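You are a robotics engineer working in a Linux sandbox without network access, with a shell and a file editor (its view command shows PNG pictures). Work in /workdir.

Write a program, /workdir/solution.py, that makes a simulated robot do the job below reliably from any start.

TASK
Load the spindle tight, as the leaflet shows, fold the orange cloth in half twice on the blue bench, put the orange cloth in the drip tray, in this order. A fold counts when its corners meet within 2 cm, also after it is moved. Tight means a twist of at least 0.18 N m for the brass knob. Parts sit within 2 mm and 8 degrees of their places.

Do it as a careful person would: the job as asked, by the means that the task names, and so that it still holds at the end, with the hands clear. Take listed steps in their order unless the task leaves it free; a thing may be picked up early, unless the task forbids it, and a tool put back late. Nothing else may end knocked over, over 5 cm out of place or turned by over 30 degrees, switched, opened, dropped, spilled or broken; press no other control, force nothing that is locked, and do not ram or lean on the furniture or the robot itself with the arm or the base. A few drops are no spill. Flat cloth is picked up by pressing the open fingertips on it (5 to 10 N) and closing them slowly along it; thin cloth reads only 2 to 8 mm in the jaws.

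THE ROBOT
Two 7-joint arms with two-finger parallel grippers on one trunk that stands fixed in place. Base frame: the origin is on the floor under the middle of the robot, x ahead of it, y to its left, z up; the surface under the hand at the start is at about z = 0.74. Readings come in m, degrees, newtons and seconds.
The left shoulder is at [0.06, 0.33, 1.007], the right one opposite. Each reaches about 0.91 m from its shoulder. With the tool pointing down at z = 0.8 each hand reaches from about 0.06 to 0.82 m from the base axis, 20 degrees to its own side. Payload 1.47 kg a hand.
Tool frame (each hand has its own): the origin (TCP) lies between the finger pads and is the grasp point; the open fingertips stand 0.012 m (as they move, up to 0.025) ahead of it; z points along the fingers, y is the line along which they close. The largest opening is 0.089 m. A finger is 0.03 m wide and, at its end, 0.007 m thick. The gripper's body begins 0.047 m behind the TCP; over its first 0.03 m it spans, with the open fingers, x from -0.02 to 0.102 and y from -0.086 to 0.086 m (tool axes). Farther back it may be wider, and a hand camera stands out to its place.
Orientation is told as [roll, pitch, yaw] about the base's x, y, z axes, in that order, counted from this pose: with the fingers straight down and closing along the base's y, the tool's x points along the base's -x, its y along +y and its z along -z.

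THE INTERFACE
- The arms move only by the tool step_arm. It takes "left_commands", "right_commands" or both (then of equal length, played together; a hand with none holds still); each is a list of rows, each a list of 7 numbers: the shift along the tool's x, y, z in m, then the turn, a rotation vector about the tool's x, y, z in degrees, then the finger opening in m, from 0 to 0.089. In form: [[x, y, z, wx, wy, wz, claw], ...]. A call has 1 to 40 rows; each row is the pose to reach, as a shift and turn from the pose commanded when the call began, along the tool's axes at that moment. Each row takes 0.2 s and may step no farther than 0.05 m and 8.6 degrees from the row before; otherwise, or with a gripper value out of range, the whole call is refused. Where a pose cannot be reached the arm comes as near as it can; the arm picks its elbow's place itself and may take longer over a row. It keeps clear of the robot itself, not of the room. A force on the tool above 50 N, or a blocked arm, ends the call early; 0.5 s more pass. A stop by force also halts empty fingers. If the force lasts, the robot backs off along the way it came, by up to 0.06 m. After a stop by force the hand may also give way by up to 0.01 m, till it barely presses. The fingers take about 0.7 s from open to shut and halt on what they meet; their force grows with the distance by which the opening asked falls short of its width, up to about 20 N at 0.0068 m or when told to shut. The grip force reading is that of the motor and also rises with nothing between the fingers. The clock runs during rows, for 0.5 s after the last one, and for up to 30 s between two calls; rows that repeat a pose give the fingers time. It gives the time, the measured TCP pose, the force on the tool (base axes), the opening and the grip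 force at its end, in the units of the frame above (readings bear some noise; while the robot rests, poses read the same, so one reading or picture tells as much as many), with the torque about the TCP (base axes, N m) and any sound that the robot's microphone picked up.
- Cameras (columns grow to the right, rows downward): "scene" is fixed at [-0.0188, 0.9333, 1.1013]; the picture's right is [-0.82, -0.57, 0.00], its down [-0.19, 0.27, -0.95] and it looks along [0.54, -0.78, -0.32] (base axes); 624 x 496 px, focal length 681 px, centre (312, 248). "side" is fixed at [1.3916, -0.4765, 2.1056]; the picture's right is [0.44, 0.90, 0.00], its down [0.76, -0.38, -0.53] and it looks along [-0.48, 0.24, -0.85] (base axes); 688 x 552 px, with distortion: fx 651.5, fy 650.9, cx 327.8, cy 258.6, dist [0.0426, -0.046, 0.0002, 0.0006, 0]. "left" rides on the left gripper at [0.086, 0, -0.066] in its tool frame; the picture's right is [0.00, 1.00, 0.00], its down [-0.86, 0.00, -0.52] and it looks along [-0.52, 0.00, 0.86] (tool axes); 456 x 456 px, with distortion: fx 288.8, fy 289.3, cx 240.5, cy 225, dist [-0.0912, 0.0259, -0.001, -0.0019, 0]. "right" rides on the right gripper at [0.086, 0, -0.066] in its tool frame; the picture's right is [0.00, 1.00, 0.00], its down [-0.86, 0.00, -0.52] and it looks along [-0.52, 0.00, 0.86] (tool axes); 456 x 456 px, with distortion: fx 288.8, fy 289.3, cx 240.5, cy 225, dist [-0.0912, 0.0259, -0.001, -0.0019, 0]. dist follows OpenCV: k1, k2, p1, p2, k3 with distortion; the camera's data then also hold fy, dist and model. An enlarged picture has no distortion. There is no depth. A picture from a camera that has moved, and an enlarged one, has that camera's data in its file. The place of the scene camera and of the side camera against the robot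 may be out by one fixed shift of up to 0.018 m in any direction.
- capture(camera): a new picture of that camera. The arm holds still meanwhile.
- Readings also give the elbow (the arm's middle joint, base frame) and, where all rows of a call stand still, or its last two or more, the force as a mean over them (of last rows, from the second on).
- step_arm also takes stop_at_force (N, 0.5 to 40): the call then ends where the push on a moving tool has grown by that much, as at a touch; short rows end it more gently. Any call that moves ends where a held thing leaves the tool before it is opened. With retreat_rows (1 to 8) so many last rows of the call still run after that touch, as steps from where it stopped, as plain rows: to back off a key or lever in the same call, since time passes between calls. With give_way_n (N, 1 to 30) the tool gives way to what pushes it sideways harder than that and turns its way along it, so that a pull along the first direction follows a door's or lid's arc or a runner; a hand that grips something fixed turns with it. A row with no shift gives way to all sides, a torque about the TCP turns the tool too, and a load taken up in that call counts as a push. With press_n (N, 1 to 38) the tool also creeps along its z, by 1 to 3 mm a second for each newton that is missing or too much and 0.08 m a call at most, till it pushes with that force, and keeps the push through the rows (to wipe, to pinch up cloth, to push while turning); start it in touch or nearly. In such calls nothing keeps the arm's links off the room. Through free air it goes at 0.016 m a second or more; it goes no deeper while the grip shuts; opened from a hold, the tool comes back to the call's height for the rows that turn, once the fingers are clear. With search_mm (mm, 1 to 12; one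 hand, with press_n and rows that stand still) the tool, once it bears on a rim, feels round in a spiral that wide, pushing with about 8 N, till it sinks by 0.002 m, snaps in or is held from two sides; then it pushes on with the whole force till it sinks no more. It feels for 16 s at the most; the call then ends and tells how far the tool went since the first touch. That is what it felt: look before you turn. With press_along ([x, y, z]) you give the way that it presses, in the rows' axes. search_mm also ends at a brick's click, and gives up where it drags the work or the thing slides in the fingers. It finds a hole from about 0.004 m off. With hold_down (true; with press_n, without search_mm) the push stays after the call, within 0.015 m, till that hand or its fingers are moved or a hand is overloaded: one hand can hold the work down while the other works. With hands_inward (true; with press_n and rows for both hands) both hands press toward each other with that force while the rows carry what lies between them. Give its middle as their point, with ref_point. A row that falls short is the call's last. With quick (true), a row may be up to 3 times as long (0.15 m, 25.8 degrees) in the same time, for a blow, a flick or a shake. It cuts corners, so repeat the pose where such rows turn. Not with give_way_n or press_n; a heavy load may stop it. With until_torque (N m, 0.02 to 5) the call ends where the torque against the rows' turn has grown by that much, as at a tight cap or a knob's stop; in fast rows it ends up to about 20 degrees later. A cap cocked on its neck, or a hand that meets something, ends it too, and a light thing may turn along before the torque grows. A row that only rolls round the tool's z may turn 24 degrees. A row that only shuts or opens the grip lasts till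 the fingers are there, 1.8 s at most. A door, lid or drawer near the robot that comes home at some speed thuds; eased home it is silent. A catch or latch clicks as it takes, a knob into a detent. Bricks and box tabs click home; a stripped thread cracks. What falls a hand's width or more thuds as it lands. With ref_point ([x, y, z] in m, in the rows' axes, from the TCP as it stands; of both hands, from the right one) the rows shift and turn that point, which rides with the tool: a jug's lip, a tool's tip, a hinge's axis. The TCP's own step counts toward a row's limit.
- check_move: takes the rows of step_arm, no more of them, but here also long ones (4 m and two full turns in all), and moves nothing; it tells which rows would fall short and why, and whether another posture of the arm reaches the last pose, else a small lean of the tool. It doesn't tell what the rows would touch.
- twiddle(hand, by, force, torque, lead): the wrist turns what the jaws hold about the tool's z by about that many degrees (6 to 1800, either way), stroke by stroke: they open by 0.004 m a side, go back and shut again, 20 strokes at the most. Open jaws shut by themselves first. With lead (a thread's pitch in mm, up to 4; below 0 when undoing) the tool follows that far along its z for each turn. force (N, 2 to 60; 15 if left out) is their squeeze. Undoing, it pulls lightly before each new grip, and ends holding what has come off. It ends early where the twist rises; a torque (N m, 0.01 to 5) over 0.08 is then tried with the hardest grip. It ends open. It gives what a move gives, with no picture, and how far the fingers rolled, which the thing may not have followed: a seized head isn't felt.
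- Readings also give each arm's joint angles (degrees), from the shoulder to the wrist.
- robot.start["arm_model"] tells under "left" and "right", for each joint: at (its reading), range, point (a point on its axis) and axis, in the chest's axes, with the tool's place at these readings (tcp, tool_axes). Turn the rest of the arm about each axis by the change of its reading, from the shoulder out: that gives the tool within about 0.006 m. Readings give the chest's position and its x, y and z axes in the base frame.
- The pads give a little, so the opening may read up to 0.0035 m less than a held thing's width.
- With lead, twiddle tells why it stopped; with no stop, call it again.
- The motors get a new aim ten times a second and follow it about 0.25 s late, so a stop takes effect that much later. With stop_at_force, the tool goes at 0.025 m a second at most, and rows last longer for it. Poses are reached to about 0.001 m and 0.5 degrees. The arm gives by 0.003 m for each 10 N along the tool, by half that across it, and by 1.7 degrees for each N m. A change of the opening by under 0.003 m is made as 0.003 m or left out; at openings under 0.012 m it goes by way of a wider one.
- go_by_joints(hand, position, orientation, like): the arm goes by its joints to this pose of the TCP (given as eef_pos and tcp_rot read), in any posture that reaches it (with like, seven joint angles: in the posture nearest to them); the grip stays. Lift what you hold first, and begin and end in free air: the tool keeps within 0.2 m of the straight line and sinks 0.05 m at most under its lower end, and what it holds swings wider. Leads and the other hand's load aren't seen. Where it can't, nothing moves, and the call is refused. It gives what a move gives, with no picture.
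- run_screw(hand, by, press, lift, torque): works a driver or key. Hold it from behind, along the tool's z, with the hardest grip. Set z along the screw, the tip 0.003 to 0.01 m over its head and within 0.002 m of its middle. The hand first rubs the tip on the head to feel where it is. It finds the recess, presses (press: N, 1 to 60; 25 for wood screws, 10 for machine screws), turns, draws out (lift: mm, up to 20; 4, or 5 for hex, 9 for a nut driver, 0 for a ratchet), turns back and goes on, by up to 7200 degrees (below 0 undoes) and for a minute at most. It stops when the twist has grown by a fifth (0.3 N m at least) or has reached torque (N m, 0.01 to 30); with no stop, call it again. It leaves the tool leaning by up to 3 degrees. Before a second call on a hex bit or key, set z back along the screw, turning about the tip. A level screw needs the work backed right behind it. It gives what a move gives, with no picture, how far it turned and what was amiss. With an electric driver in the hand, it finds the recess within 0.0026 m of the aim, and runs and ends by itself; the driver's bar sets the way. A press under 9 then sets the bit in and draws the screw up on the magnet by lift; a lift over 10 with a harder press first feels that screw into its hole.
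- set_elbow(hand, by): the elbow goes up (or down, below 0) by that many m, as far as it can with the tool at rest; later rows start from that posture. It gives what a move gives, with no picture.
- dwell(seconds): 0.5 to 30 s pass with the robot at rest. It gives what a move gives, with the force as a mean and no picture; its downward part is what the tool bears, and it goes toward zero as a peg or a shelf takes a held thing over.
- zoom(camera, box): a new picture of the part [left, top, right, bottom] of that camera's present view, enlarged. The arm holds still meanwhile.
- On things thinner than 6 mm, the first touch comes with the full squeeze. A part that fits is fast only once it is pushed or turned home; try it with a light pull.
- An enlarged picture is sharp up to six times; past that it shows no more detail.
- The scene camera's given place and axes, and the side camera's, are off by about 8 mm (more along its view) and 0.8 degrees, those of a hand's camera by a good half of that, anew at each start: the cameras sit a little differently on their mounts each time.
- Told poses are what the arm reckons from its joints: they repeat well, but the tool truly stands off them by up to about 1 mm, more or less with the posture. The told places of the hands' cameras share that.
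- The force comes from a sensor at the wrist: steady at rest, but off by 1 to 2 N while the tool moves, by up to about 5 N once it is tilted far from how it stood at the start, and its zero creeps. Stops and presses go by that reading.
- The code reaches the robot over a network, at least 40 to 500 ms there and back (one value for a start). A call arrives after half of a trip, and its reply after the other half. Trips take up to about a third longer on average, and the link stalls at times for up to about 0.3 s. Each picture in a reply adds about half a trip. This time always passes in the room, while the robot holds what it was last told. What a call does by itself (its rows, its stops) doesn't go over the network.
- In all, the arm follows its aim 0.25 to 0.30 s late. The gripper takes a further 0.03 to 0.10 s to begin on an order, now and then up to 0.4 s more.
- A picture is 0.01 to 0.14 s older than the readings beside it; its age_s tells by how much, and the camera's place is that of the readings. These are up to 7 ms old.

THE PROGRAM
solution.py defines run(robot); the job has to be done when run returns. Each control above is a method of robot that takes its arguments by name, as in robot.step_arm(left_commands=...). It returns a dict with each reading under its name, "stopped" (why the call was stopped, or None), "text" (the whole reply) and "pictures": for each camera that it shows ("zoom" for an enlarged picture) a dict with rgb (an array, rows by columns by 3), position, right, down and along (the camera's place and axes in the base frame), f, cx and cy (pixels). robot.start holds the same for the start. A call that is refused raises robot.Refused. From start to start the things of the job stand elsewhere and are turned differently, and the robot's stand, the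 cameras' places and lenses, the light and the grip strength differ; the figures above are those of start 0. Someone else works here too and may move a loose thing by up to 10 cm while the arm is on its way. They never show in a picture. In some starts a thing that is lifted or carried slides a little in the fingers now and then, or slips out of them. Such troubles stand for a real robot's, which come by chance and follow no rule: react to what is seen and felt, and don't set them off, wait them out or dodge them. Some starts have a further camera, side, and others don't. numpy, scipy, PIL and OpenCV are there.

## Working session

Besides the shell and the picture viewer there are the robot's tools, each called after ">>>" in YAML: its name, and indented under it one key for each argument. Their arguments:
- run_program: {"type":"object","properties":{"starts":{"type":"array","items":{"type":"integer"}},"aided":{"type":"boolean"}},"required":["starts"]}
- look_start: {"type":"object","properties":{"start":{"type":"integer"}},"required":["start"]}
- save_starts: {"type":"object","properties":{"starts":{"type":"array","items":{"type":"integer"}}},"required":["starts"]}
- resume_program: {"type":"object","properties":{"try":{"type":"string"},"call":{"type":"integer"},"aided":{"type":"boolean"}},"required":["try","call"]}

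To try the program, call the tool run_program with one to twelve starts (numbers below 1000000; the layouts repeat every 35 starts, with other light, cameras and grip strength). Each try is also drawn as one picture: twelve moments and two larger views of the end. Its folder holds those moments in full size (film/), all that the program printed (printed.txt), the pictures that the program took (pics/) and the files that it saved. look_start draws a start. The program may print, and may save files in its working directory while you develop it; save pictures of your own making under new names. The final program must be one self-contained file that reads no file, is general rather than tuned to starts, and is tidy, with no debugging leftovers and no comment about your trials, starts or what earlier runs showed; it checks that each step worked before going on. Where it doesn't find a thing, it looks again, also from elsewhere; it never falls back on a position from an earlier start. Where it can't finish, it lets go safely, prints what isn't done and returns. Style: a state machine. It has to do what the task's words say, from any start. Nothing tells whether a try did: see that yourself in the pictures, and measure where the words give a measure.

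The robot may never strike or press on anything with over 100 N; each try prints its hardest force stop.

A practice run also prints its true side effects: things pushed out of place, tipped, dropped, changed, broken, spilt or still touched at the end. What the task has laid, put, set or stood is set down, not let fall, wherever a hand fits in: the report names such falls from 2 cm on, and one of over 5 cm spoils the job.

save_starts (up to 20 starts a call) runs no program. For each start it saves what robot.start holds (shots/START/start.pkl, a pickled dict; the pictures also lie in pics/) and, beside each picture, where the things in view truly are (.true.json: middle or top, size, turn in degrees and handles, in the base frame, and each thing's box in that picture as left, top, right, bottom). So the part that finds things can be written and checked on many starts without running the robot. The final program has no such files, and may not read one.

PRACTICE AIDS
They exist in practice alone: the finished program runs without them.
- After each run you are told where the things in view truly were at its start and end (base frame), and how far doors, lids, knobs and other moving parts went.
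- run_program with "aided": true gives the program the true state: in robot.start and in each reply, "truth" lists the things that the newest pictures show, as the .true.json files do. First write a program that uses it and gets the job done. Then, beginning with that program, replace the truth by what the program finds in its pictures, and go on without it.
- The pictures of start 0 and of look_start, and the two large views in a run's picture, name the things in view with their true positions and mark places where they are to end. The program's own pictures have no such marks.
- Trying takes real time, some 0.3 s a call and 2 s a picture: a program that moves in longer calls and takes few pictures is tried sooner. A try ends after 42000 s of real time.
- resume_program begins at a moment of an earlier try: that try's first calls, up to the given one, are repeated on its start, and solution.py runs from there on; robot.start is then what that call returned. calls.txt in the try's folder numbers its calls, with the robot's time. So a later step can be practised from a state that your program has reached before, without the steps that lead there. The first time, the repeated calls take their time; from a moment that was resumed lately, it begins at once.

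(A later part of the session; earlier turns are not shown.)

```bash
cd /workdir && ls && ls dev runs && cat dev/x_base.py && cat dev/cl.py
```

```text
__pycache__
dbgs
dev
dump.py
dump.txt
dump2.py
last
m_scene.png
mk
mont.py
montn.py
pics
rep
runs
shots
solution.py
start0
v.png
dev:
cl.py
e1.py
e10.py
e11.py
e12.py
e13.py
e14.py
e15.py
e16.py
e17.py
e18.py
e19.py
e2.py
e20.py
e21.py
e22.py
e3.py
e4.py
e5.py
e6.py
e7.py
e8.py
e9.py
lay.py
x_base.py

runs:
003_start0
004_start0
005_start0
006_start0
007_start0
008_start0
009_start0
010_start1
011_start1
011_start28
011_start33
011_start6
012_start1
012_start28
012_start6
013_start0
013_start28
013_start6
013_start7
014_start0
014_start2
014_start5
014_start7
015_start5
016_start0
016_start2
016_start5
016_start7
017_start0
017_start2
017_start5
017_start7
018_start0
018_start2
018_start5
018_start7
019_start0
019_start2
019_start5
019_start7
020_start0
020_start2
020_start28
020_start5
020_start6
020_start7
021_start0
021_start1
021_start17
021_start19
021_start25
021_start3
021_start30
021_start31
021_start4
021_start6
021_start8
021_start9
022_start0
022_start1
022_start17
022_start3
022_start4
022_start6
022_start8
022_start9
023_start0
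024_start0
024_start1
024_start17
024_start19
024_start25
024_start3
024_start4
024_start6
024_start8
024_start9
025_start1
025_start17
025_start25
025_start30
025_start31
025_start33
025_start34
025_start8
026_start0
027_start0
import numpy as np, cv2, pickle, json
from scipy.spatial.transform import Rotation as Rot, Slerp
LOG=open('dbg.txt','w')
def dbg(*a): print(*a,file=LOG,flush=True)
R0=np.diag([-1.,1,-1])
np.set_printoptions(precision=4,suppress=True,linewidth=200)
def rot_of(rpy): return Rot.from_euler('xyz',rpy,degrees=True).as_matrix()@R0
def ori(yaw=0,lean=0,roll=0): return rot_of([roll,-lean,yaw])
def tip_z(w): return 0.012+np.sqrt(0.055**2-(0.035465-(0.089-w)/2)**2)-0.042039
class Bot:
    def __init__(s,robot):
        s.r=robot; s.last=robot.start; s.w={h:min(0.089,round(robot.start[h+'_gripper_width'],3)) for h in('left','right')}; s.log=[]; s.truth=robot.start.get('truth'); s.n=0
        s.cmd={h:s.pose(h) for h in s.w}
        for h in s.w:
            if robot.start[h+'_grip_force']>5: s.w[h]=0.
    def call(s,name,**k):
        r=getattr(s.r,name)(**k); s.n+=1
        if 'left_eef_pos' in r: s.last=r
        if r.get('truth'): s.truth=r['truth']
        if r.get('stopped'): dbg('   !',s.n,str(r['stopped'])[:110])
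        return r
    def pose(s,h): return np.array(s.last[h+'_eef_pos'],float),rot_of(s.last[h+'_tcp_rot'])
    def show(s,h,tag=''):
        l=s.last; dbg(f"[{s.n}] {tag} t{l['time_s']} p{l[h+'_eef_pos']} e{np.round((s.pose(h)[0]-s.cmd[h][0])*1000,1)} r{l[h+'_tcp_rot']} F{l[h+'_wrist_force']} T{l[h+'_wrist_torque']} w{l[h+'_gripper_width']} g{l[h+'_grip_force']} ", s.extra(l))
    def extra(s,l):
        return [x[:200].replace('; the commanded pose now lies on the row\'s line, as far along as the tool got','') for x in l['text'].split('\n') if not x.startswith(('left_','right_','time_s','chest')) and 'joints allow' not in x]
    def rows(s,h,poses):
        p0,Ra=s.cmd[h]; out=[]
        for p,R,w in poses:
            out.append([*map(float,Ra.T@(p-p0)),*map(float,Rot.from_matrix(Ra.T@R).as_rotvec(degrees=True)),float(w)])
        return out
    def go(s,goals,v=0.04,rv=7.5,n=None,hold=0,**k):
        """goals: hand -> list of (p,R,w) waypoints (equal counts)"""
        cur={h:(*s.cmd[h],s.w[h]) for h in goals}; tr={h:[] for h in goals}
        for i in range(len(next(iter(goals.values())))):
            m=1; nx={}
            for h in goals:
                p,R,w=goals[h][i]; p=cur[h][0] if p is None else np.array(p,float); R=cur[h][1] if R is None else R; w=cur[h][2] if w is None else w
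                nx[h]=(p,R,w)
                m=max(m,int(np.ceil(np.linalg.norm(p-cur[h][0])/v)),int(np.ceil(np.degrees(Rot.from_matrix(cur[h][1].T@R).magnitude())/rv)))
            if n: m=max(m,n)
            for h in goals:
                a,Ra,wa=cur[h]; p,R,w=nx[h]; rvec=Rot.from_matrix(Ra.T@R).as_rotvec()
                for j in range(1,m+1):
                    t=j/m; tr[h].append((a+(p-a)*t,Ra@Rot.from_rotvec(rvec*t).as_matrix(),wa+(w-wa)*t if n else w))
                cur[h]=nx[h]
        for h in goals: tr[h]+=[tr[h][-1]]*hold
        N=len(next(iter(tr.values())))
        for i in range(0,N,40):
            r=s.call('step_arm',**{h+'_commands':s.rows(h,tr[h][i:i+40]) for h in goals},**k)
            for h in goals:
                e=tr[h][min(N,i+40)-1]; s.w[h]=e[2]; a=s.cmd[h][0]; s.cmd[h]=e[:2]
                if r['stopped']:
                    d=e[0]-a; m,Rm=s.pose(h); s.cmd[h]=(a+d*((m-a)@d)/(d@d),e[1] if Rot.from_matrix(Rm.T@e[1]).magnitude()<0.02 else Rm) if d@d>1e-8 else (m,Rm)
                elif 'press_n' in k or 'give_way_n' in k: s.cmd[h]=s.pose(h)
            if r['stopped']: break
        for h in goals:
            e=np.linalg.norm(s.pose(h)[0]-s.cmd[h][0]); a=np.degrees(Rot.from_matrix(s.pose(h)[1].T@s.cmd[h][1]).magnitude())
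            if e>0.008 or a>3: dbg('   OFF',s.n,h,round(e,3),round(a),s.last[h+'_joint angles'],s.extra(s.last)); raise SystemExit
        return r
    def move(s,h,p=None,R=None,w=None,**k): return s.go({h:[(p,R,w)]},**k)
    def by(s,h,d,w=None,**k): return s.move(h,s.cmd[h][0]+np.array(d),None,w,**k)
    def grip(s,h,w,**k): return s.move(h,None,None,w,**k)
    def keep(s,r,name,cam):
        pic=r['pictures'][name]; s.log.append(dict(n=s.n,cam=cam,pic=pic,read={k:v for k,v in s.last.items() if k not in('pictures','truth')},truth=r.get('truth'))); return pic
    def cap(s,cam): return s.keep(s.call('capture',camera=cam),cam,cam)
    def zoom_at(s,cam,P,size):
        if cam in('left','right'):
            p,R=s.pose(cam); c=p+R@[0.086,0,-0.066]; A=R@np.array([[0,1,0],[-.856,0,-.517],[-.517,0,.856]]).T; f,cx,cy=288.8,240.5,225
        else:
            q=s.fixed[cam]; c=q['position']; A=np.array([q['right'],q['down'],q['along']]).T; f,cx,cy=q['f'],q['cx'],q['cy']
        d=A.T@(np.array(P)-c); u=cx+f*d[0]/d[2]; v=cy+f*d[1]/d[2]; a=f*size/2/d[2]
        return s.keep(s.call('zoom',camera=cam,box=[int(u-a),int(v-a),int(u+a),int(v+a)]),'zoom',cam)
    def thing(s,name): return [t for t in s.truth if t['name']==name]
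    def save(s): pickle.dump(s.log,open('log.pkl','wb'))
SCENE0={'scene':{'position':np.array([-0.0188,0.9333,1.1013]),'right':np.array([-0.8194,-0.5732,0.]),'down':np.array([-0.1857,0.2655,-0.9461]),'along':np.array([0.5423,-0.7752,-0.324]),'f':681.4,'cx':312.0,'cy':248.0},
 'side':{'position':np.array([1.3916,-0.4765,2.1056]),'right':np.array([0.4446,0.8957,0.]),'down':np.array([0.7571,-0.3758,-0.5344]),'along':np.array([-0.4787,0.2376,-0.8452]),'f':651.5,'cx':327.8,'cy':258.6}}
Z=np.array([0,0,1.]); at=lambda p,z:np.array([p[0],p[1],z]); L,Rr='left','right'
def tcp(P,R,w=0):
    "TCP for which the lowest fingertip corner is at P"
    lean=-R[2,0]; c=0.012*np.sign(lean) if abs(lean)>0.1 else 0
    return P-R@[c,0,tip_z(w)]
def lay(b,ends,d,hang,roll,floor=0.74,extra=0.05,cb=None):
    travel=hang+extra; k=np.cross(Z,d); tr={h:[] for h in ends}
    for h,(e,R) in ends.items():
        for s,z,r in [(-travel-0.02,hang+0.02,0),(-0.035,0.02,1),(0,0.008+0.006*roll/35,1)]:
            Q=Rot.from_rotvec(k*np.radians(roll*r)).as_matrix()@R; tr[h].append((tcp(at(e+d*s,floor+z),Q),Q,0))
    b.go({h:tr[h][:1] for h in tr},v=0.02,rv=6,hold=2)
    if cb: cb('pre')
    b.go({h:tr[h][1:] for h in tr},v=0.015)
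    if cb: cb('laid')
    b.go({h:[(b.cmd[h][0]+d*0.01,None,0.02),(b.cmd[h][0]+d*0.03+Z*0.003,None,0.02)] for h in tr},n=3)
    b.go({h:[(at(b.cmd[h][0],0.93),ends[h][1],0.03)] for h in tr})
def pinch(b,P,O,W,press,n=12):
    b.go({h:[(tcp(at(P[h],0.90),O[h],W),O[h],W)] for h in P}); b.go({h:[(tcp(at(P[h],0.752),O[h],W),O[h],W)] for h in P})
    b.go({h:[(None,None,W)] for h in P},hold=6,press_n=press)
    if b.go({h:[(None,None,0.0)] for h in P},n=n,hold=2,press_n=press)['stopped']: b.go({h:[(None,None,0.0)] for h in P},hold=2)
    dbg('pinch',[(b.last[h+'_gripper_width'],b.last[h+'_grip_force']) for h in P])
def cl(b,tag='',P=(0.45,-0.13,0.78),size=0.45,cam='scene'):
    b.zoom_at(cam,P,size); c=b.thing('orange cloth')[0]; C=np.array(c['own_corners']); Q=np.round((C-b.O)@b.F*1000).astype(int)
    dbg('   ',tag,Q.tolist(),c['top_z'],c['lies_open'],'spread',round(np.linalg.norm(C[:,None]-C,axis=2).max()*1000)); return C
def fold1(b,off=0.):
    c=b.thing('orange cloth')[0]
    C=np.array(c['own_corners']); C=C[np.argsort(np.mod(np.arctan2(*(C-C.mean(0))[:,1::-1].T)-np.pi/2,2*np.pi))] # nl, nr, fr, fl
    ex=(C[2]-C[1]+C[3]-C[0]); ex[2]=0; ex/=np.linalg.norm(ex); ey=np.array([-ex[1],ex[0],0]); yaw=np.degrees(np.arctan2(ex[1],ex[0]))
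    P={L:(C[0]+C[3])/2-ey*0.016,Rr:(C[1]+C[2])/2+ey*0.016}; O={L:ori(yaw+90),Rr:ori(yaw-90)}; M=C.mean(0)+ex*off; P={h:P[h]+ex*off for h in P}
    b.O=at(M,0.74); b.F=np.array([ex,ey,Z]).T
    pinch(b,P,O,0.04,7)
    P={L:M+ey*(0.147-0.016),Rr:M-ey*(0.147-0.016)}
    b.go({h:[(at(P[h],0.92),O[h],0)] for h in P},v=0.02)
    s=np.clip(0.41-M[0],-0.13,-0.03)
    lay(b,{h:(P[h]+ex*s,O[h]) for h in P},-ex,0.138,0,extra=0.02)
    return cl(b,'done',P=at(M,0.75),size=0.35),M,ex,ey,yaw
def home(b):
    for h,p,yaw in((L,[0.40,0.25,1.05],90),(Rr,[0.40,-0.25,1.05],-90)):
        b.call('go_by_joints',hand=h,position=p,orientation=[0,0,yaw],like=[10,-23,0,120,0,80,-80]); b.cmd[h]=(np.array(p),ori(yaw))
def pinch2(b,P,O,W,press,shift,n=12):
    b.go({h:[(tcp(at(P[h],0.90),O[h],W),O[h],W)] for h in P}); b.go({h:[(tcp(at(P[h],0.752),O[h],W),O[h],W)] for h in P})
    b.go({h:[(None,None,W)] for h in P},hold=6,press_n=press)
    if b.go({h:[(b.cmd[h][0]+shift,None,0.0)] for h in P},n=n,hold=2,press_n=press)['stopped']: b.go({h:[(None,None,0.0)] for h in P},hold=2)
    dbg('pinch',[(b.last[h+'_gripper_width'],b.last[h+'_grip_force']) for h in P])
def path(b,ends,d,pts,w=0,floor=0.74,**kw):
    k=np.cross(Z,d); tr={h:[] for h in ends}
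    for h,(e,R) in ends.items():
        for s,z,r in pts:
            Q=Rot.from_rotvec(k*np.radians(r)).as_matrix()@R; tr[h].append((tcp(at(e+d*s,floor+z),Q),Q,w))
    return b.go(tr,**kw)
def close(b,hs,press,n=12,shift=np.zeros(3)):
    b.go({h:[(None,None,None)] for h in hs},hold=6,press_n=press)
    if b.go({h:[(b.cmd[h][0]+shift,None,0.0)] for h in hs},n=n,hold=1,press_n=press)['stopped']: b.go({h:[(None,None,0.0)] for h in hs},hold=2)
    dbg('   w',[(b.last[h+'_gripper_width'],b.last[h+'_grip_force']) for h in hs])
def fold2(b,C2,ex,ey,yaw,h1=0.06,s2=0.02,h2=0.03,roll=25,drag=0.04,up=0.003):
    W=0.04; E=C2.mean(0)+ey*0.002; A=E-ex*0.138; O={L:ori(yaw,18),Rr:ori(yaw-180,18)}
    b.go({L:[(tcp(at(A+ey*0.13,0.9),O[L]),O[L],W)],Rr:[(tcp(at(E-ey*0.13,0.9),O[Rr]),O[Rr],0.06)]})
    b.go({L:[(tcp(at(A,z),O[L],W),O[L],W) for z in(0.87,0.75)],Rr:[(tcp(at(E+ex*0.03,z),O[Rr],W),O[Rr],0.05) for z in (0.87,0.80)]})
    close(b,[L],6)
    b.go({L:[(tcp(at(A-ex*s,0.742+up),O[L]),O[L],0) for s in(0,drag)],Rr:[(tcp(at(E-ex*s,0.78),O[Rr],W),O[Rr],0.05) for s in(0,drag)]},v=0.005); A=A-ex*drag
    B=A+ex*0.130
    b.move(Rr,tcp(at(B,0.7445),O[Rr],0),O[Rr],0.05,v=0.01); b.grip(Rr,0,n=12,hold=3); dbg('   w',[(b.last[h+'_gripper_width'],b.last[h+'_grip_force']) for h in O])
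    en={L:(A,O[L]),Rr:(B,O[Rr])}; d=-ey; m=(A+B)/2
    path(b,en,d,[(0,0.16,0),(-0.09,0.16,0)],v=0.02,hold=3); cl(b,'hang',at(m+ey*0.09,0.8),0.3)
    path(b,en,d,[(-0.06,0.13,0),(0.0,h1,roll),(0.03,h1,roll),(0.03+s2,h2,roll)],v=0.012)
    path(b,en,d,[(0.03+s2,h2,roll)],w=0.022,hold=1)
    path(b,en,d,[(0.06+s2,h2+0.01,roll),(0.07+s2,0.15,0)],w=0.022,v=0.015)
    return cl(b,'done2',P=at(m,0.75),size=0.25),m
```

```bash
cd /workdir && cat dev/e20.py; echo ------; cat dev/e15.py; echo -----; cat dev/e3.py; echo -----; cat dev/e5.py; echo ----; cat dev/e22.py; cat mk dbgs rep
```

```text
STARTS=[1,8,17,25,30,31,33,34]
S0=[(-0.08,0.135,0),(-0.026,0.12,0),(0.034,0.06,0)]
LAYS={'D':S0+[(0.075,0.015,0)],
      'F':S0+[(0.075,0.015,0),(0.105,0.015,0)],
      'G':S0+[(0.06,0.035,0),(0.10,0.03,0),(0.11,0.015,0)],
      'H':S0[:2]+[(0.034,0.06,20),(0.075,0.02,38),(0.09,0.014,38)],
      'I':S0+[(0.075,0.015,0),(0.09,0.007,0)],
      'J':[(-0.08,0.135,0),(-0.026,0.115,0),(0.11,0.015,0)]}
def rel(b,tag,P,size=0.25,cam='scene'):
    b.zoom_at(cam,P,size); C=np.array(b.thing('orange cloth')[0]['own_corners']); Q=np.round((C-C[0])@b.F*1000).astype(int)
    dbg(tag,*Q[1:,0],'|',*Q[1:,1],'|',*(np.round(C[:,2]*1000-740).astype(int) if tag=='hang' else []),round(np.linalg.norm(C[:,None]-C,axis=2).max()*1000))
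def run(robot):
    b=Bot(robot); b.fixed=robot.start['pictures']; k=STARTS.index(layout(b))
    V=dict(lean=18,p=5,W=0.04,ins=0.0,a=[0.145,0.149][k%2]); dbg(V)
    try:
        home(b); C2,M,ex,ey,yaw=fold1(b)
        W=V['W']; E=C2[:2].mean(0); A=C2.mean(0)-ex*V['a']; A=A+ey*((E-A)@ey); O={L:ori(yaw,18),Rr:ori(yaw-180,V['lean'])}
        b.O=at(E,0.74); B=E-ex*V['ins']
        b.go({L:[(tcp(at(A+ey*0.13,0.9),O[L]),O[L],W)],Rr:[(tcp(at(E-ey*0.13,0.9),O[Rr]),O[Rr],W)]})
        b.go({L:[(tcp(at(A,z),O[L],W),O[L],W) for z in(0.87,0.752)],Rr:[(tcp(at(B,z),O[Rr],W),O[Rr],W) for z in (0.87,0.752)]})
        close(b,[L,Rr],V['p']); b.zoom_at(L,at(A,0.75),0.09)
        en={L:(A+ey*0.04,O[L]),Rr:(B+ey*0.04,O[Rr])}; d=-ey; m=(A+B)/2
        path(b,en,d,[(0.04,0.16,0)],v=0.02)
        names=list(LAYS); names=names[k%6:]+names[:k%6]
        for n in names:
            path(b,en,d,[(-0.02,0.16,0),(-0.10,0.16,0)],v=0.02,hold=3)
            if n==names[0]: rel(b,'hang',at(m+ey*0.1,0.8))
            path(b,en,d,LAYS[n],v=0.012); rel(b,n,at(m+ey*0.02,0.76))
        s,h,r=LAYS[n][-1]
        path(b,en,d,[(s,h,r)],w=0.022,hold=1); path(b,en,d,[(s+0.03,h+0.01,r),(s+0.04,0.15,0)],w=0.022,v=0.015); rel(b,'done2',at(m+ey*0.02,0.76))
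    except SystemExit: pass
------
VAR={(0.455,-0.135):dict(h=0.035,inn=0.03,out=0.01),(0.503,0.008):dict(h=0.07,inn=0.03,out=0.01),(0.573,-0.084):dict(h=0.035,inn=0.022,out=0.012),(0.542,-0.066):dict(h=0.16,inn=0.03,out=0.01),(0.426,-0.094):dict(h=0.07,inn=0.022,out=0.012),(0.42,-0.07):dict(h=0.045,inn=0.022,out=0.012)}
def run(robot):
    b=Bot(robot); b.fixed=robot.start['pictures']; tray=[t for t in b.thing('drip tray') if 'top' in t][0]
    c=b.thing('orange cloth')[0]; V=VAR[min(VAR,key=lambda k:np.hypot(k[0]-c['centre'][0],k[1]-c['centre'][1]))]; dbg(V)
    try:
        home(b); C2,M,ex,ey,yaw=fold1(b); C3,m=fold2(b,C2,ex,ey,yaw)
        b.go({L:[([0.35,0.25,1.0],ori(60),None)],Rr:[(b.cmd[Rr][0]-ey*0.1,None,None)]})
        K=m+ey*((C3.mean(0)-m)@ey-0.143); W=V['inn']+V['out']; P=K+ey*(V['inn']-W/2); R=ori(yaw); h=Rr
        b.move(h,at(P,0.9),ori(yaw-90),W); b.move(h,at(P,0.9),R,W); b.cap(h); b.move(h,at(P,0.775),R,W); close(b,[h],4,n=10,shift=ey*W/2); P=P+ey*W/2; cl(b,'pinched',at(P,0.76),0.15)
        y=(tray['yaw']+45)%90-45-90; d=np.array([np.cos(np.radians(y)),np.sin(np.radians(y)),0]); T=np.array(tray['top']); T[2]=P[2]
        e=T+d*0.055; k=np.linalg.norm(e-P)*0.4; tr=[]; z=0.765+V['h']
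        for t in np.linspace(0,1,12):
            p=(1-t)**3*P+3*(1-t)**2*t*(P-ey*k*0.5)+3*(1-t)*t*t*(e-d*k*1.3)+t**3*e; tr.append((at(p,z if V['h']<0.1 else min(z,0.79+t*0.6,0.81+(1-t)*0.35)),ori(yaw+(y+90-yaw)*min(1,t*1.5)),0))
        b.go({h:tr[:7]},v=0.015); cl(b,'mid',at(b.cmd[h][0]+ey*0.05,0.78),0.3); b.go({h:tr[7:]},v=0.015)
        b.move(h,at(e+d*0.01,0.79),v=0.01); b.grip(h,0.03,hold=1); b.by(h,d*0.02+Z*0.02); b.by(h,Z*0.15); cl(b,'tray',P=at(T,0.75),size=0.25); b.cap(h); dbg(b.thing('drip tray')[0],tray)
    except SystemExit: pass
-----
def run(robot):
    b=Bot(robot); b.fixed=robot.start['pictures']; H='left'
    T0=list(b.truth); g=lambda n:[np.array(t['centre']) for t in T0 if t['name']==n]
    sp=g('dipping spindle')[0]; S=g('white spacer')
    plan=[(S[2],0,22,.016,.014),(g('large stator')[0],0,22,.048,.020),(S[1],-30,0,.016,.014),(g('medium stator')[0],0,0,.040,.017),(S[0],90,0,.016,.014),(g('small stator')[0],0,0,.032,.015)]
    seat=0.748
    for s,yaw,lean,d,h in plan:
        R=ori(yaw,lean); tip=np.array([0,0,tip_z(d)]); up=0.0066 if lean else 0.003
        G=np.array([s[0],s[1],0.74+up])-R@tip
        b.move(H,[G[0],G[1],0.90],R,d+0.016); b.move(H,G+[0,0,0.02],R); b.move(H,G,R,v=0.01,hold=1); b.show(H)
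        b.grip(H,d-0.008); b.show(H,'grip')
        b.move(H,[G[0],G[1],0.90]); R=ori(0,lean)
        G=np.array([sp[0],sp[1],0.85+up])-R@tip
        b.move(H,[G[0],G[1],0.90],R); b.move(H,G+[0,0,0.004],R,hold=2); b.show(H,'above')
        b.zoom_at(H,[sp[0],sp[1],0.855],0.08)
        b.by(H,[0,0,-0.02],v=0.002,stop_at_force=3); b.show(H,'ins')
        if b.last['stopped']:
            b.grip(H,None,hold=3,press_n=5,search_mm=4,press_along=list(map(float,R.T@[0,0,-1.]))); b.show(H,'search')
        b.move(H,[*b.cmd[H][0][:2],G[2]-0.85+seat-0.003],v=0.005,stop_at_force=4); b.show(H,'down')
        dbg('bottom at',b.pose(H)[0][2]-G[2]+0.85); seat+=h
        b.zoom_at('scene',[sp[0],sp[1],0.81],0.18)
        b.grip(H,d+0.012); b.show(H)
        b.move(H,[G[0],G[1],0.90]); b.cap(H); sp=np.array(b.thing('dipping spindle')[0]['centre']); dbg(b.thing('dipping spindle'))
    s=g('brass knob')[0]; R=ori(0); d=.026;up=0.011; tip=np.array([0,0,tip_z(d)])
    G=np.array([s[0],s[1],0.74+up])-R@tip
    b.move(H,[G[0],G[1],0.90],R,d+0.016); b.move(H,G+[0,0,0.02],R); b.move(H,G,R,v=0.01,hold=1); b.show(H)
    b.grip(H,d-0.008); b.show(H,'grip'); b.move(H,[G[0],G[1],0.91])
    G=np.array([sp[0],sp[1],0.85+up])-R@tip
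    b.move(H,[G[0],G[1],0.91],R); b.move(H,G+[0,0,0.004],R,hold=2); b.show(H,'above')
    b.zoom_at(H,[sp[0],sp[1],0.855],0.08)
    b.by(H,[0,0,-0.02],v=0.001,stop_at_force=3); b.show(H,'ins');dbg('bottom at',b.pose(H)[0][2]-G[2]+0.85)
    b.zoom_at('scene',[sp[0],sp[1],0.845],0.06)
    b.save()
-----
def run(robot):
    H='left'
    r=robot.dwell(seconds=0.5); st=robot.start; robot.start=r
    b=Bot(robot); b.w[H]=0.018; b.fixed=SCENE0
    sp=[0.559,0.13]
    def tr():
        b.zoom_at('scene',[sp[0],sp[1],0.81],0.14)
        dbg('    ',[(t['name'][:5],t['centre'],t['yaw'],t['tilt']) for t in b.truth if t['name'] in('dipping spindle','brass knob','small stator')])
    def turn(a,step,w,dz=0,hold=0,show=True,**k):
        n=int(np.ceil(abs(a)/step))
        rows=[[0,0,dz*(i+1)/n,0,0,a*(i+1)/n,w] for i in range(n)]
        b.call('step_arm',left_commands=rows+[rows[-1]]*hold,**k); b.w[H]=w; b.cmd[H]=b.pose(H)
        if show: b.show(H,f'turn {a}')
    def grip(w): b.call('step_arm',left_commands=[[0,0,0,0,0,0,w]]); b.w[H]=w
    z=b.pose(H)[0][2]
    turn(50,20,0.018,press_n=4)
    for i in range(8):
        grip(0.036); turn(-270,23,0.036,dz=b.pose(H)[0][2]-z,show=False); grip(0.0)
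        turn(270,23,0.0,press_n=4,until_torque=0.08); z=max(z-0.00094,0.8772)
        if b.last['stopped']: break
    tr()
    grip(0.036); yaw=b.last[H+'_tcp_rot'][2]; yaw+=360*(yaw<-55); turn(yaw-120,23,0.036,dz=b.pose(H)[0][2]-z); grip(0.0)
    for press in (8,14,):
        turn(0.01,1,0.0,hold=6,press_n=press)
        for i in range(5): turn(6,2,0.0,press_n=press)
        tr()
    grip(0.036); turn(0.01,1,0.036,dz=b.pose(H)[0][2]-z); grip(0.)
    turn(0.01,1,0.0,hold=8,press_n=14)
    for i in range(8): turn(-2,1,0.0,press_n=14)
    tr()
    b.save()
----
def run(robot):
    H='left'; robot.start=robot.dwell(seconds=0.5)
    b=Bot(robot); b.w[H]=0.036; b.fixed=SCENE0; sp=np.array([0.5605,0.1308,0.865]); b.show(H)
    def tr():
        b.zoom_at('scene',[sp[0],sp[1],0.83],0.14)
        dbg('    ',[(t['name'][:5],t['centre'],t['yaw'],t['tilt']) for t in b.truth if t['name'] in('dipping spindle','brass knob')])
    def turn(a,step,w,hold=0,**k):
        n=int(np.ceil(abs(a)/step)); rows=[[0,0,0,0,0,a*(i+1)/n,w] for i in range(n)]
        b.call('step_arm',left_commands=rows+[rows[-1]]*hold,**k); b.cmd[H]=b.pose(H); l=b.last; dbg('turn',a,l[H+'_eef_pos'],l[H+'_tcp_rot'],l[H+'_wrist_force'],l[H+'_wrist_torque'],l[H+'_gripper_width'])
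    R=ori(150); b.move(H,[*sp[:2],0.8785],R,0.036); b.grip(H,0.0); 
    turn(0.01,1,0.0,hold=8,press_n=24); tr()
    for i in range(8): turn(6,2,0.0,press_n=24)
    tr(); dbg(b.last['text'][-300:])
#!/bin/bash
cd /workdir; f=""; for a in "$@"; do f="$f dev/$a.py"; done; cat dev/x_base.py $f > solution.py; python3 -m py_compile solution.py
#!/bin/bash
# dbgs N [width]: debug logs of the last N runs
for d in $(ls -d /workdir/runs/* | tail -$1); do echo "## $(basename $d)"; sed 's/ e\[0. 0. 0.\]//; s/stopped in row/row/' $d/dbg.txt | cut -c1-${2:-220}; done
#!/bin/bash
# rep RUN picks size cols: compact logs and a montage of the chosen pictures
cd /workdir
for d in $(ls -d runs/$1_start* | sort -t t -k3 -n); do echo "# ${d##*start} $(head -1 $d/dbg.txt | tr -d "' ")"; tail -n +2 $d/dbg.txt | grep -v -e '^pinch' -e '  done ' | sed 's/, /,/g; s/^ *//; s/\] 0\.[0-9]* [01]\.[0-9]* spread/]/' | cut -c1-${W:-110}; done
python3 - "$@" <<'P'
import glob,cv2,numpy as np,os,sys
run,picks,S,cols=sys.argv[1],sys.argv[2],int(sys.argv[3]),int(sys.argv[4]); ims=[]
for d in sorted(glob.glob(f'runs/{run}_start*'),key=lambda d:int(d.split('start')[1])):
    fs=sorted(f for f in glob.glob(d+'/pics/*.png') if not os.path.basename(f).startswith('000')); row=[]
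    for k in map(int,picks.split(',')):
        o=np.zeros((S,S,3),np.uint8)
        if -len(fs)<=k<len(fs):
            i=cv2.imread(fs[k]); i=i[::-1,::-1] if i.shape[0]==i.shape[1] else i; f=S/max(i.shape[:2]); i=cv2.resize(i,None,fx=f,fy=f,interpolation=cv2.INTER_AREA)[:S,:S]; o[:i.shape[0],:i.shape[1]]=i
        row.append(o)
    im=np.hstack(row); cv2.putText(im,d.split('start')[1],(3,14),0,0.5,(0,255,255),1); ims.append(im)
while len(ims)%cols: ims.append(ims[0]*0)
cv2.imwrite('v.png',np.vstack([np.hstack(ims[i:i+cols]) for i in range(0,len(ims),cols)]))
P
```

View /workdir/start0/pics/000_side.png

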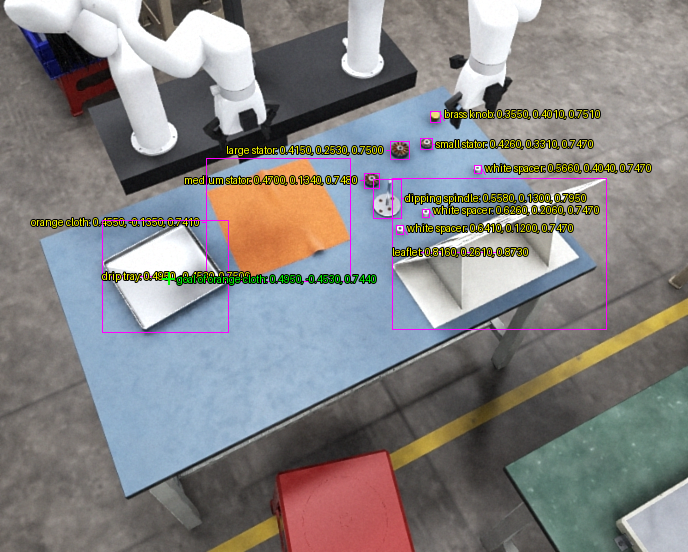

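View /workdir/start0/pics/000_scene.png

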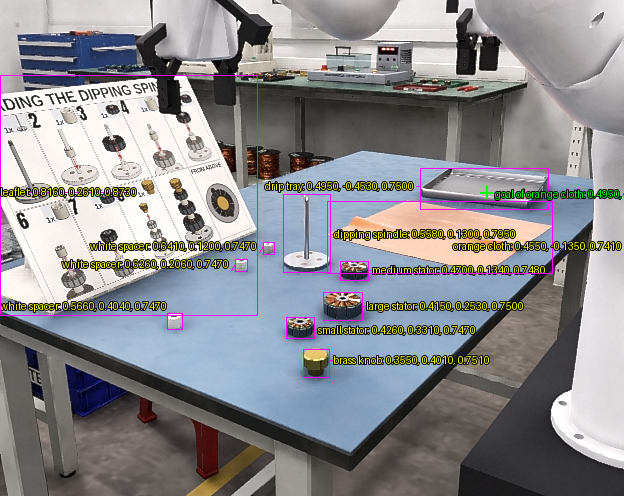

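```bash
cd /workdir && cat runs/027_start0/dbg.txt | cut -c1-250; cat runs/026_start0/dbg.txt | cut -c1-250; python3 -c "
import json
t=json.load(open('shots/0/pics/000_side.true.json'))
for x in t['things']: print(x)
print({k:v for k,v in t.items() if k!='things'})"
```

```text
[0]  t227.0 p[0.5596, 0.1309, 0.8771] e[0. 0. 0.] r[-0.1, 0.1, 120.0] F[-0.1, 0.2, 0.2] T[-0.02, -0.01, 0.01] w0.036 g0.1  []
turn 0.01 [0.5628, 0.1296, 0.8685] [-0.3, 0.4, 150.0] [-0.1, 4.7, 19.1] [0.09, 0.06, -0.02] 0.0259
     [('dippi', [0.561, 0.131, 0.795], 112.0, 0), ('brass', [0.561, 0.131, 0.853], 90.0, 0)]
turn 6 [0.5629, 0.1293, 0.8666] [-0.1, 0.3, 144.0] [-0.7, 4.7, 22.2] [0.01, 0.11, 0.05] 0.0259
turn 6 [0.5629, 0.129, 0.8666] [-0.1, 0.3, 138.2] [-0.4, 4.7, 23.2] [0.09, 0.15, 0.04] 0.0259
turn 6 [0.5632, 0.1286, 0.8667] [-0.1, 0.3, 132.1] [-2.3, 4.2, 23.9] [0.15, 0.08, 0.09] 0.0259
turn 6 [0.5633, 0.1282, 0.8667] [-0.1, 0.4, 126.1] [-0.5, 2.9, 22.5] [0.13, 0.14, 0.06] 0.0259
turn 6 [0.5632, 0.1278, 0.8667] [-0.1, 0.4, 120.2] [-0.9, 3.1, 24.3] [0.11, 0.15, 0.07] 0.0259
turn 6 [0.5629, 0.1276, 0.8667] [-0.2, 0.4, 114.2] [0.2, 2.2, 22.7] [0.0, 0.32, 0.1] 0.0259
turn 6 [0.5628, 0.1273, 0.8666] [-0.2, 0.4, 108.2] [0.3, 2.6, 22.4] [0.0, 0.35, 0.07] 0.0259
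turn 6 [0.5628, 0.1274, 0.8665] [-0.2, 0.4, 102.1] [-1.6, 2.5, 24.3] [0.0, 0.34, 0.11] 0.0259
     [('dippi', [0.562, 0.13, 0.795], 109.0, 0), ('brass', [0.562, 0.129, 0.853], 44.0, 0)]
grip_force: 0.0
right_joint angles: [81.5, -26.6, -49.5, 123.2, -20.5, 75.7, -139.6]
right_elbow: [0.0851, -0.4357, 1.284]
left joints allow a turn about the tool's z of: [160.0, -220.0]
chest position: [-0.0005, -0.0001, 1.0069]
chest axes: [[1.0, 0.0, 0.0005], [0.0, 1.0, 0.0], [-0.0005, 0.0, 1.0]]
[0]  t227.0 p[0.5596, 0.1309, 0.8771] e[0. 0. 0.] r[-0.1, 0.1, 120.0] F[-0.1, 0.2, 0.2] T[-0.02, -0.01, 0.01] w0.036 g0.1  []
     [('dippi', [0.561, 0.131, 0.795], 112.0, 0), ('brass', [0.561, 0.131, 0.853], 90.0, 0)]
turn 0.01 [0.5613, 0.1289, 0.8898] [-0.3, -0.1, 149.9] [-7.5, 6.9, 30.7] [0.24, 0.36, 0.01] 0.0089
     [('dippi', [0.562, 0.131, 0.795], 112.0, 0), ('brass', [0.562, 0.13, 0.853], 90.0, 0)]
turn 6 [0.562, 0.1288, 0.8897] [-0.4, 0.1, 144.2] [-7.6, 7.0, 31.6] [0.31, 0.36, 0.06] 0.0089
turn 6 [0.5624, 0.1293, 0.8896] [-0.2, 0.1, 138.1] [-5.2, 6.4, 28.4] [0.23, 0.22, 0.09] 0.0084
turn 6 [0.5629, 0.1292, 0.8897] [-0.3, 0.3, 132.3] [-3.0, 4.9, 29.3] [0.33, 0.24, 0.1] 0.0084
turn 6 [0.5625, 0.1283, 0.8896] [-0.4, 0.1, 126.5] [-4.1, 4.2, 30.8] [0.25, 0.23, 0.13] 0.0079
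turn 6 [0.5631, 0.1279, 0.8894] [-0.3, 0.1, 120.3] [-4.7, 4.8, 30.5] [0.2, 0.28, 0.14] 0.0079
turn 6 [0.563, 0.1274, 0.8895] [-0.3, 0.3, 114.3] [-2.7, 3.4, 29.7] [0.31, 0.22, 0.13] 0.0079
turn 6 [0.5628, 0.1266, 0.8898] [-0.3, 0.4, 108.3] [-2.7, 2.6, 29.5] [0.27, 0.24, 0.15] 0.0079
     [('dippi', [0.565, 0.13, 0.795], 107.0, 0), ('brass', [0.565, 0.13, 0.853], 66.0, 0)]
{'name': 'dipping spindle', 'centre': [0.558, 0.13, 0.795], 'size': [0.072, 0.07, 0.11], 'yaw': -176.0, 'tilt': 0, 'foot_top_z': [0.74, 0.85], 'box': [373, 179, 401, 218]}
{'name': 'white spacer', 'centre': [0.641, 0.12, 0.747], 'size': [0.016, 0.016, 0.014], 'yaw': -160.0, 'tilt': 0, 'foot_top_z': [0.74, 0.754], 'box': [396, 225, 403, 234]}
{'name': 'large stator', 'centre': [0.415, 0.253, 0.75], 'size': [0.048, 0.048, 0.02], 'yaw': 59.0, 'tilt': 0, 'foot_top_z': [0.74, 0.76], 'box': [390, 141, 409, 159]}
{'name': 'white spacer', 'centre': [0.626, 0.206, 0.747], 'size': [0.016, 0.016, 0.014], 'yaw': 55.0, 'tilt': 0, 'foot_top_z': [0.74, 0.754], 'box': [422, 209, 429, 217]}
{'name': 'medium stator', 'centre': [0.47, 0.134, 0.748], 'size': [0.04, 0.04, 0.017], 'yaw': 82.0, 'tilt': 0, 'foot_top_z': [0.74, 0.757], 'box': [364, 173, 379, 188]}
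{'name': 'white spacer', 'centre': [0.566, 0.404, 0.747], 'size': [0.016, 0.016, 0.014], 'yaw': -103.0, 'tilt': 0, 'foot_top_z': [0.74, 0.754], 'box': [474, 165, 481, 173]}
{'name': 'small stator', 'centre': [0.426, 0.331, 0.747], 'size': [0.032, 0.032, 0.015], 'yaw': -12.0, 'tilt': 0, 'foot_top_z': [0.74, 0.755], 'box': [420, 138, 432, 149]}
{'name': 'brass knob', 'centre': [0.355, 0.401, 0.751], 'size': [0.026, 0.026, 0.023], 'yaw': -77.0, 'tilt': 0, 'foot_top_z': [0.74, 0.763], 'box': [430, 111, 440, 122]}
{'name': 'orange cloth', 'centre': [0.455, -0.135, 0.741], 'corners': [[0.299, -0.271, 0.741], [0.596, -0.287, 0.741], [0.608, -0.003, 0.741], [0.314, 0.017, 0.741]], 'top_z': 0.752, 'own_corners': [[0.314, 0.017, 0.741], [0.299, -0.271, 0.741], [0.596, -0.287, 0.741], [0.608, -0.003, 0.741]], 'lies_open': 1.0, 'box': [206, 158, 350, 281]}
{'name': 'blue bench', 'top': [0.6, -0.1, 0.74], 'size': [1.18, 0.68], 'yaw': -90.0}
{'name': 'drip tray', 'top': [0.495, -0.453, 0.744], 'size': [0.219, 0.219], 'yaw': -82.0}
{'name': 'leaflet', 'centre': [0.816, 0.261, 0.873], 'size': [0.42, 0.193, 0.265], 'yaw': -89.0, 'tilt': 0, 'foot_top_z': [0.74, 1.005], 'box': [392, 178, 606, 329]}
{'name': 'drip tray', 'centre': [0.495, -0.453, 0.75], 'size': [0.225, 0.225, 0.02], 'yaw': -82.0, 'tilt': 0, 'foot_top_z': [0.74, 0.76], 'box': [102, 220, 228, 332]}
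{'time_s': 0.0}
```

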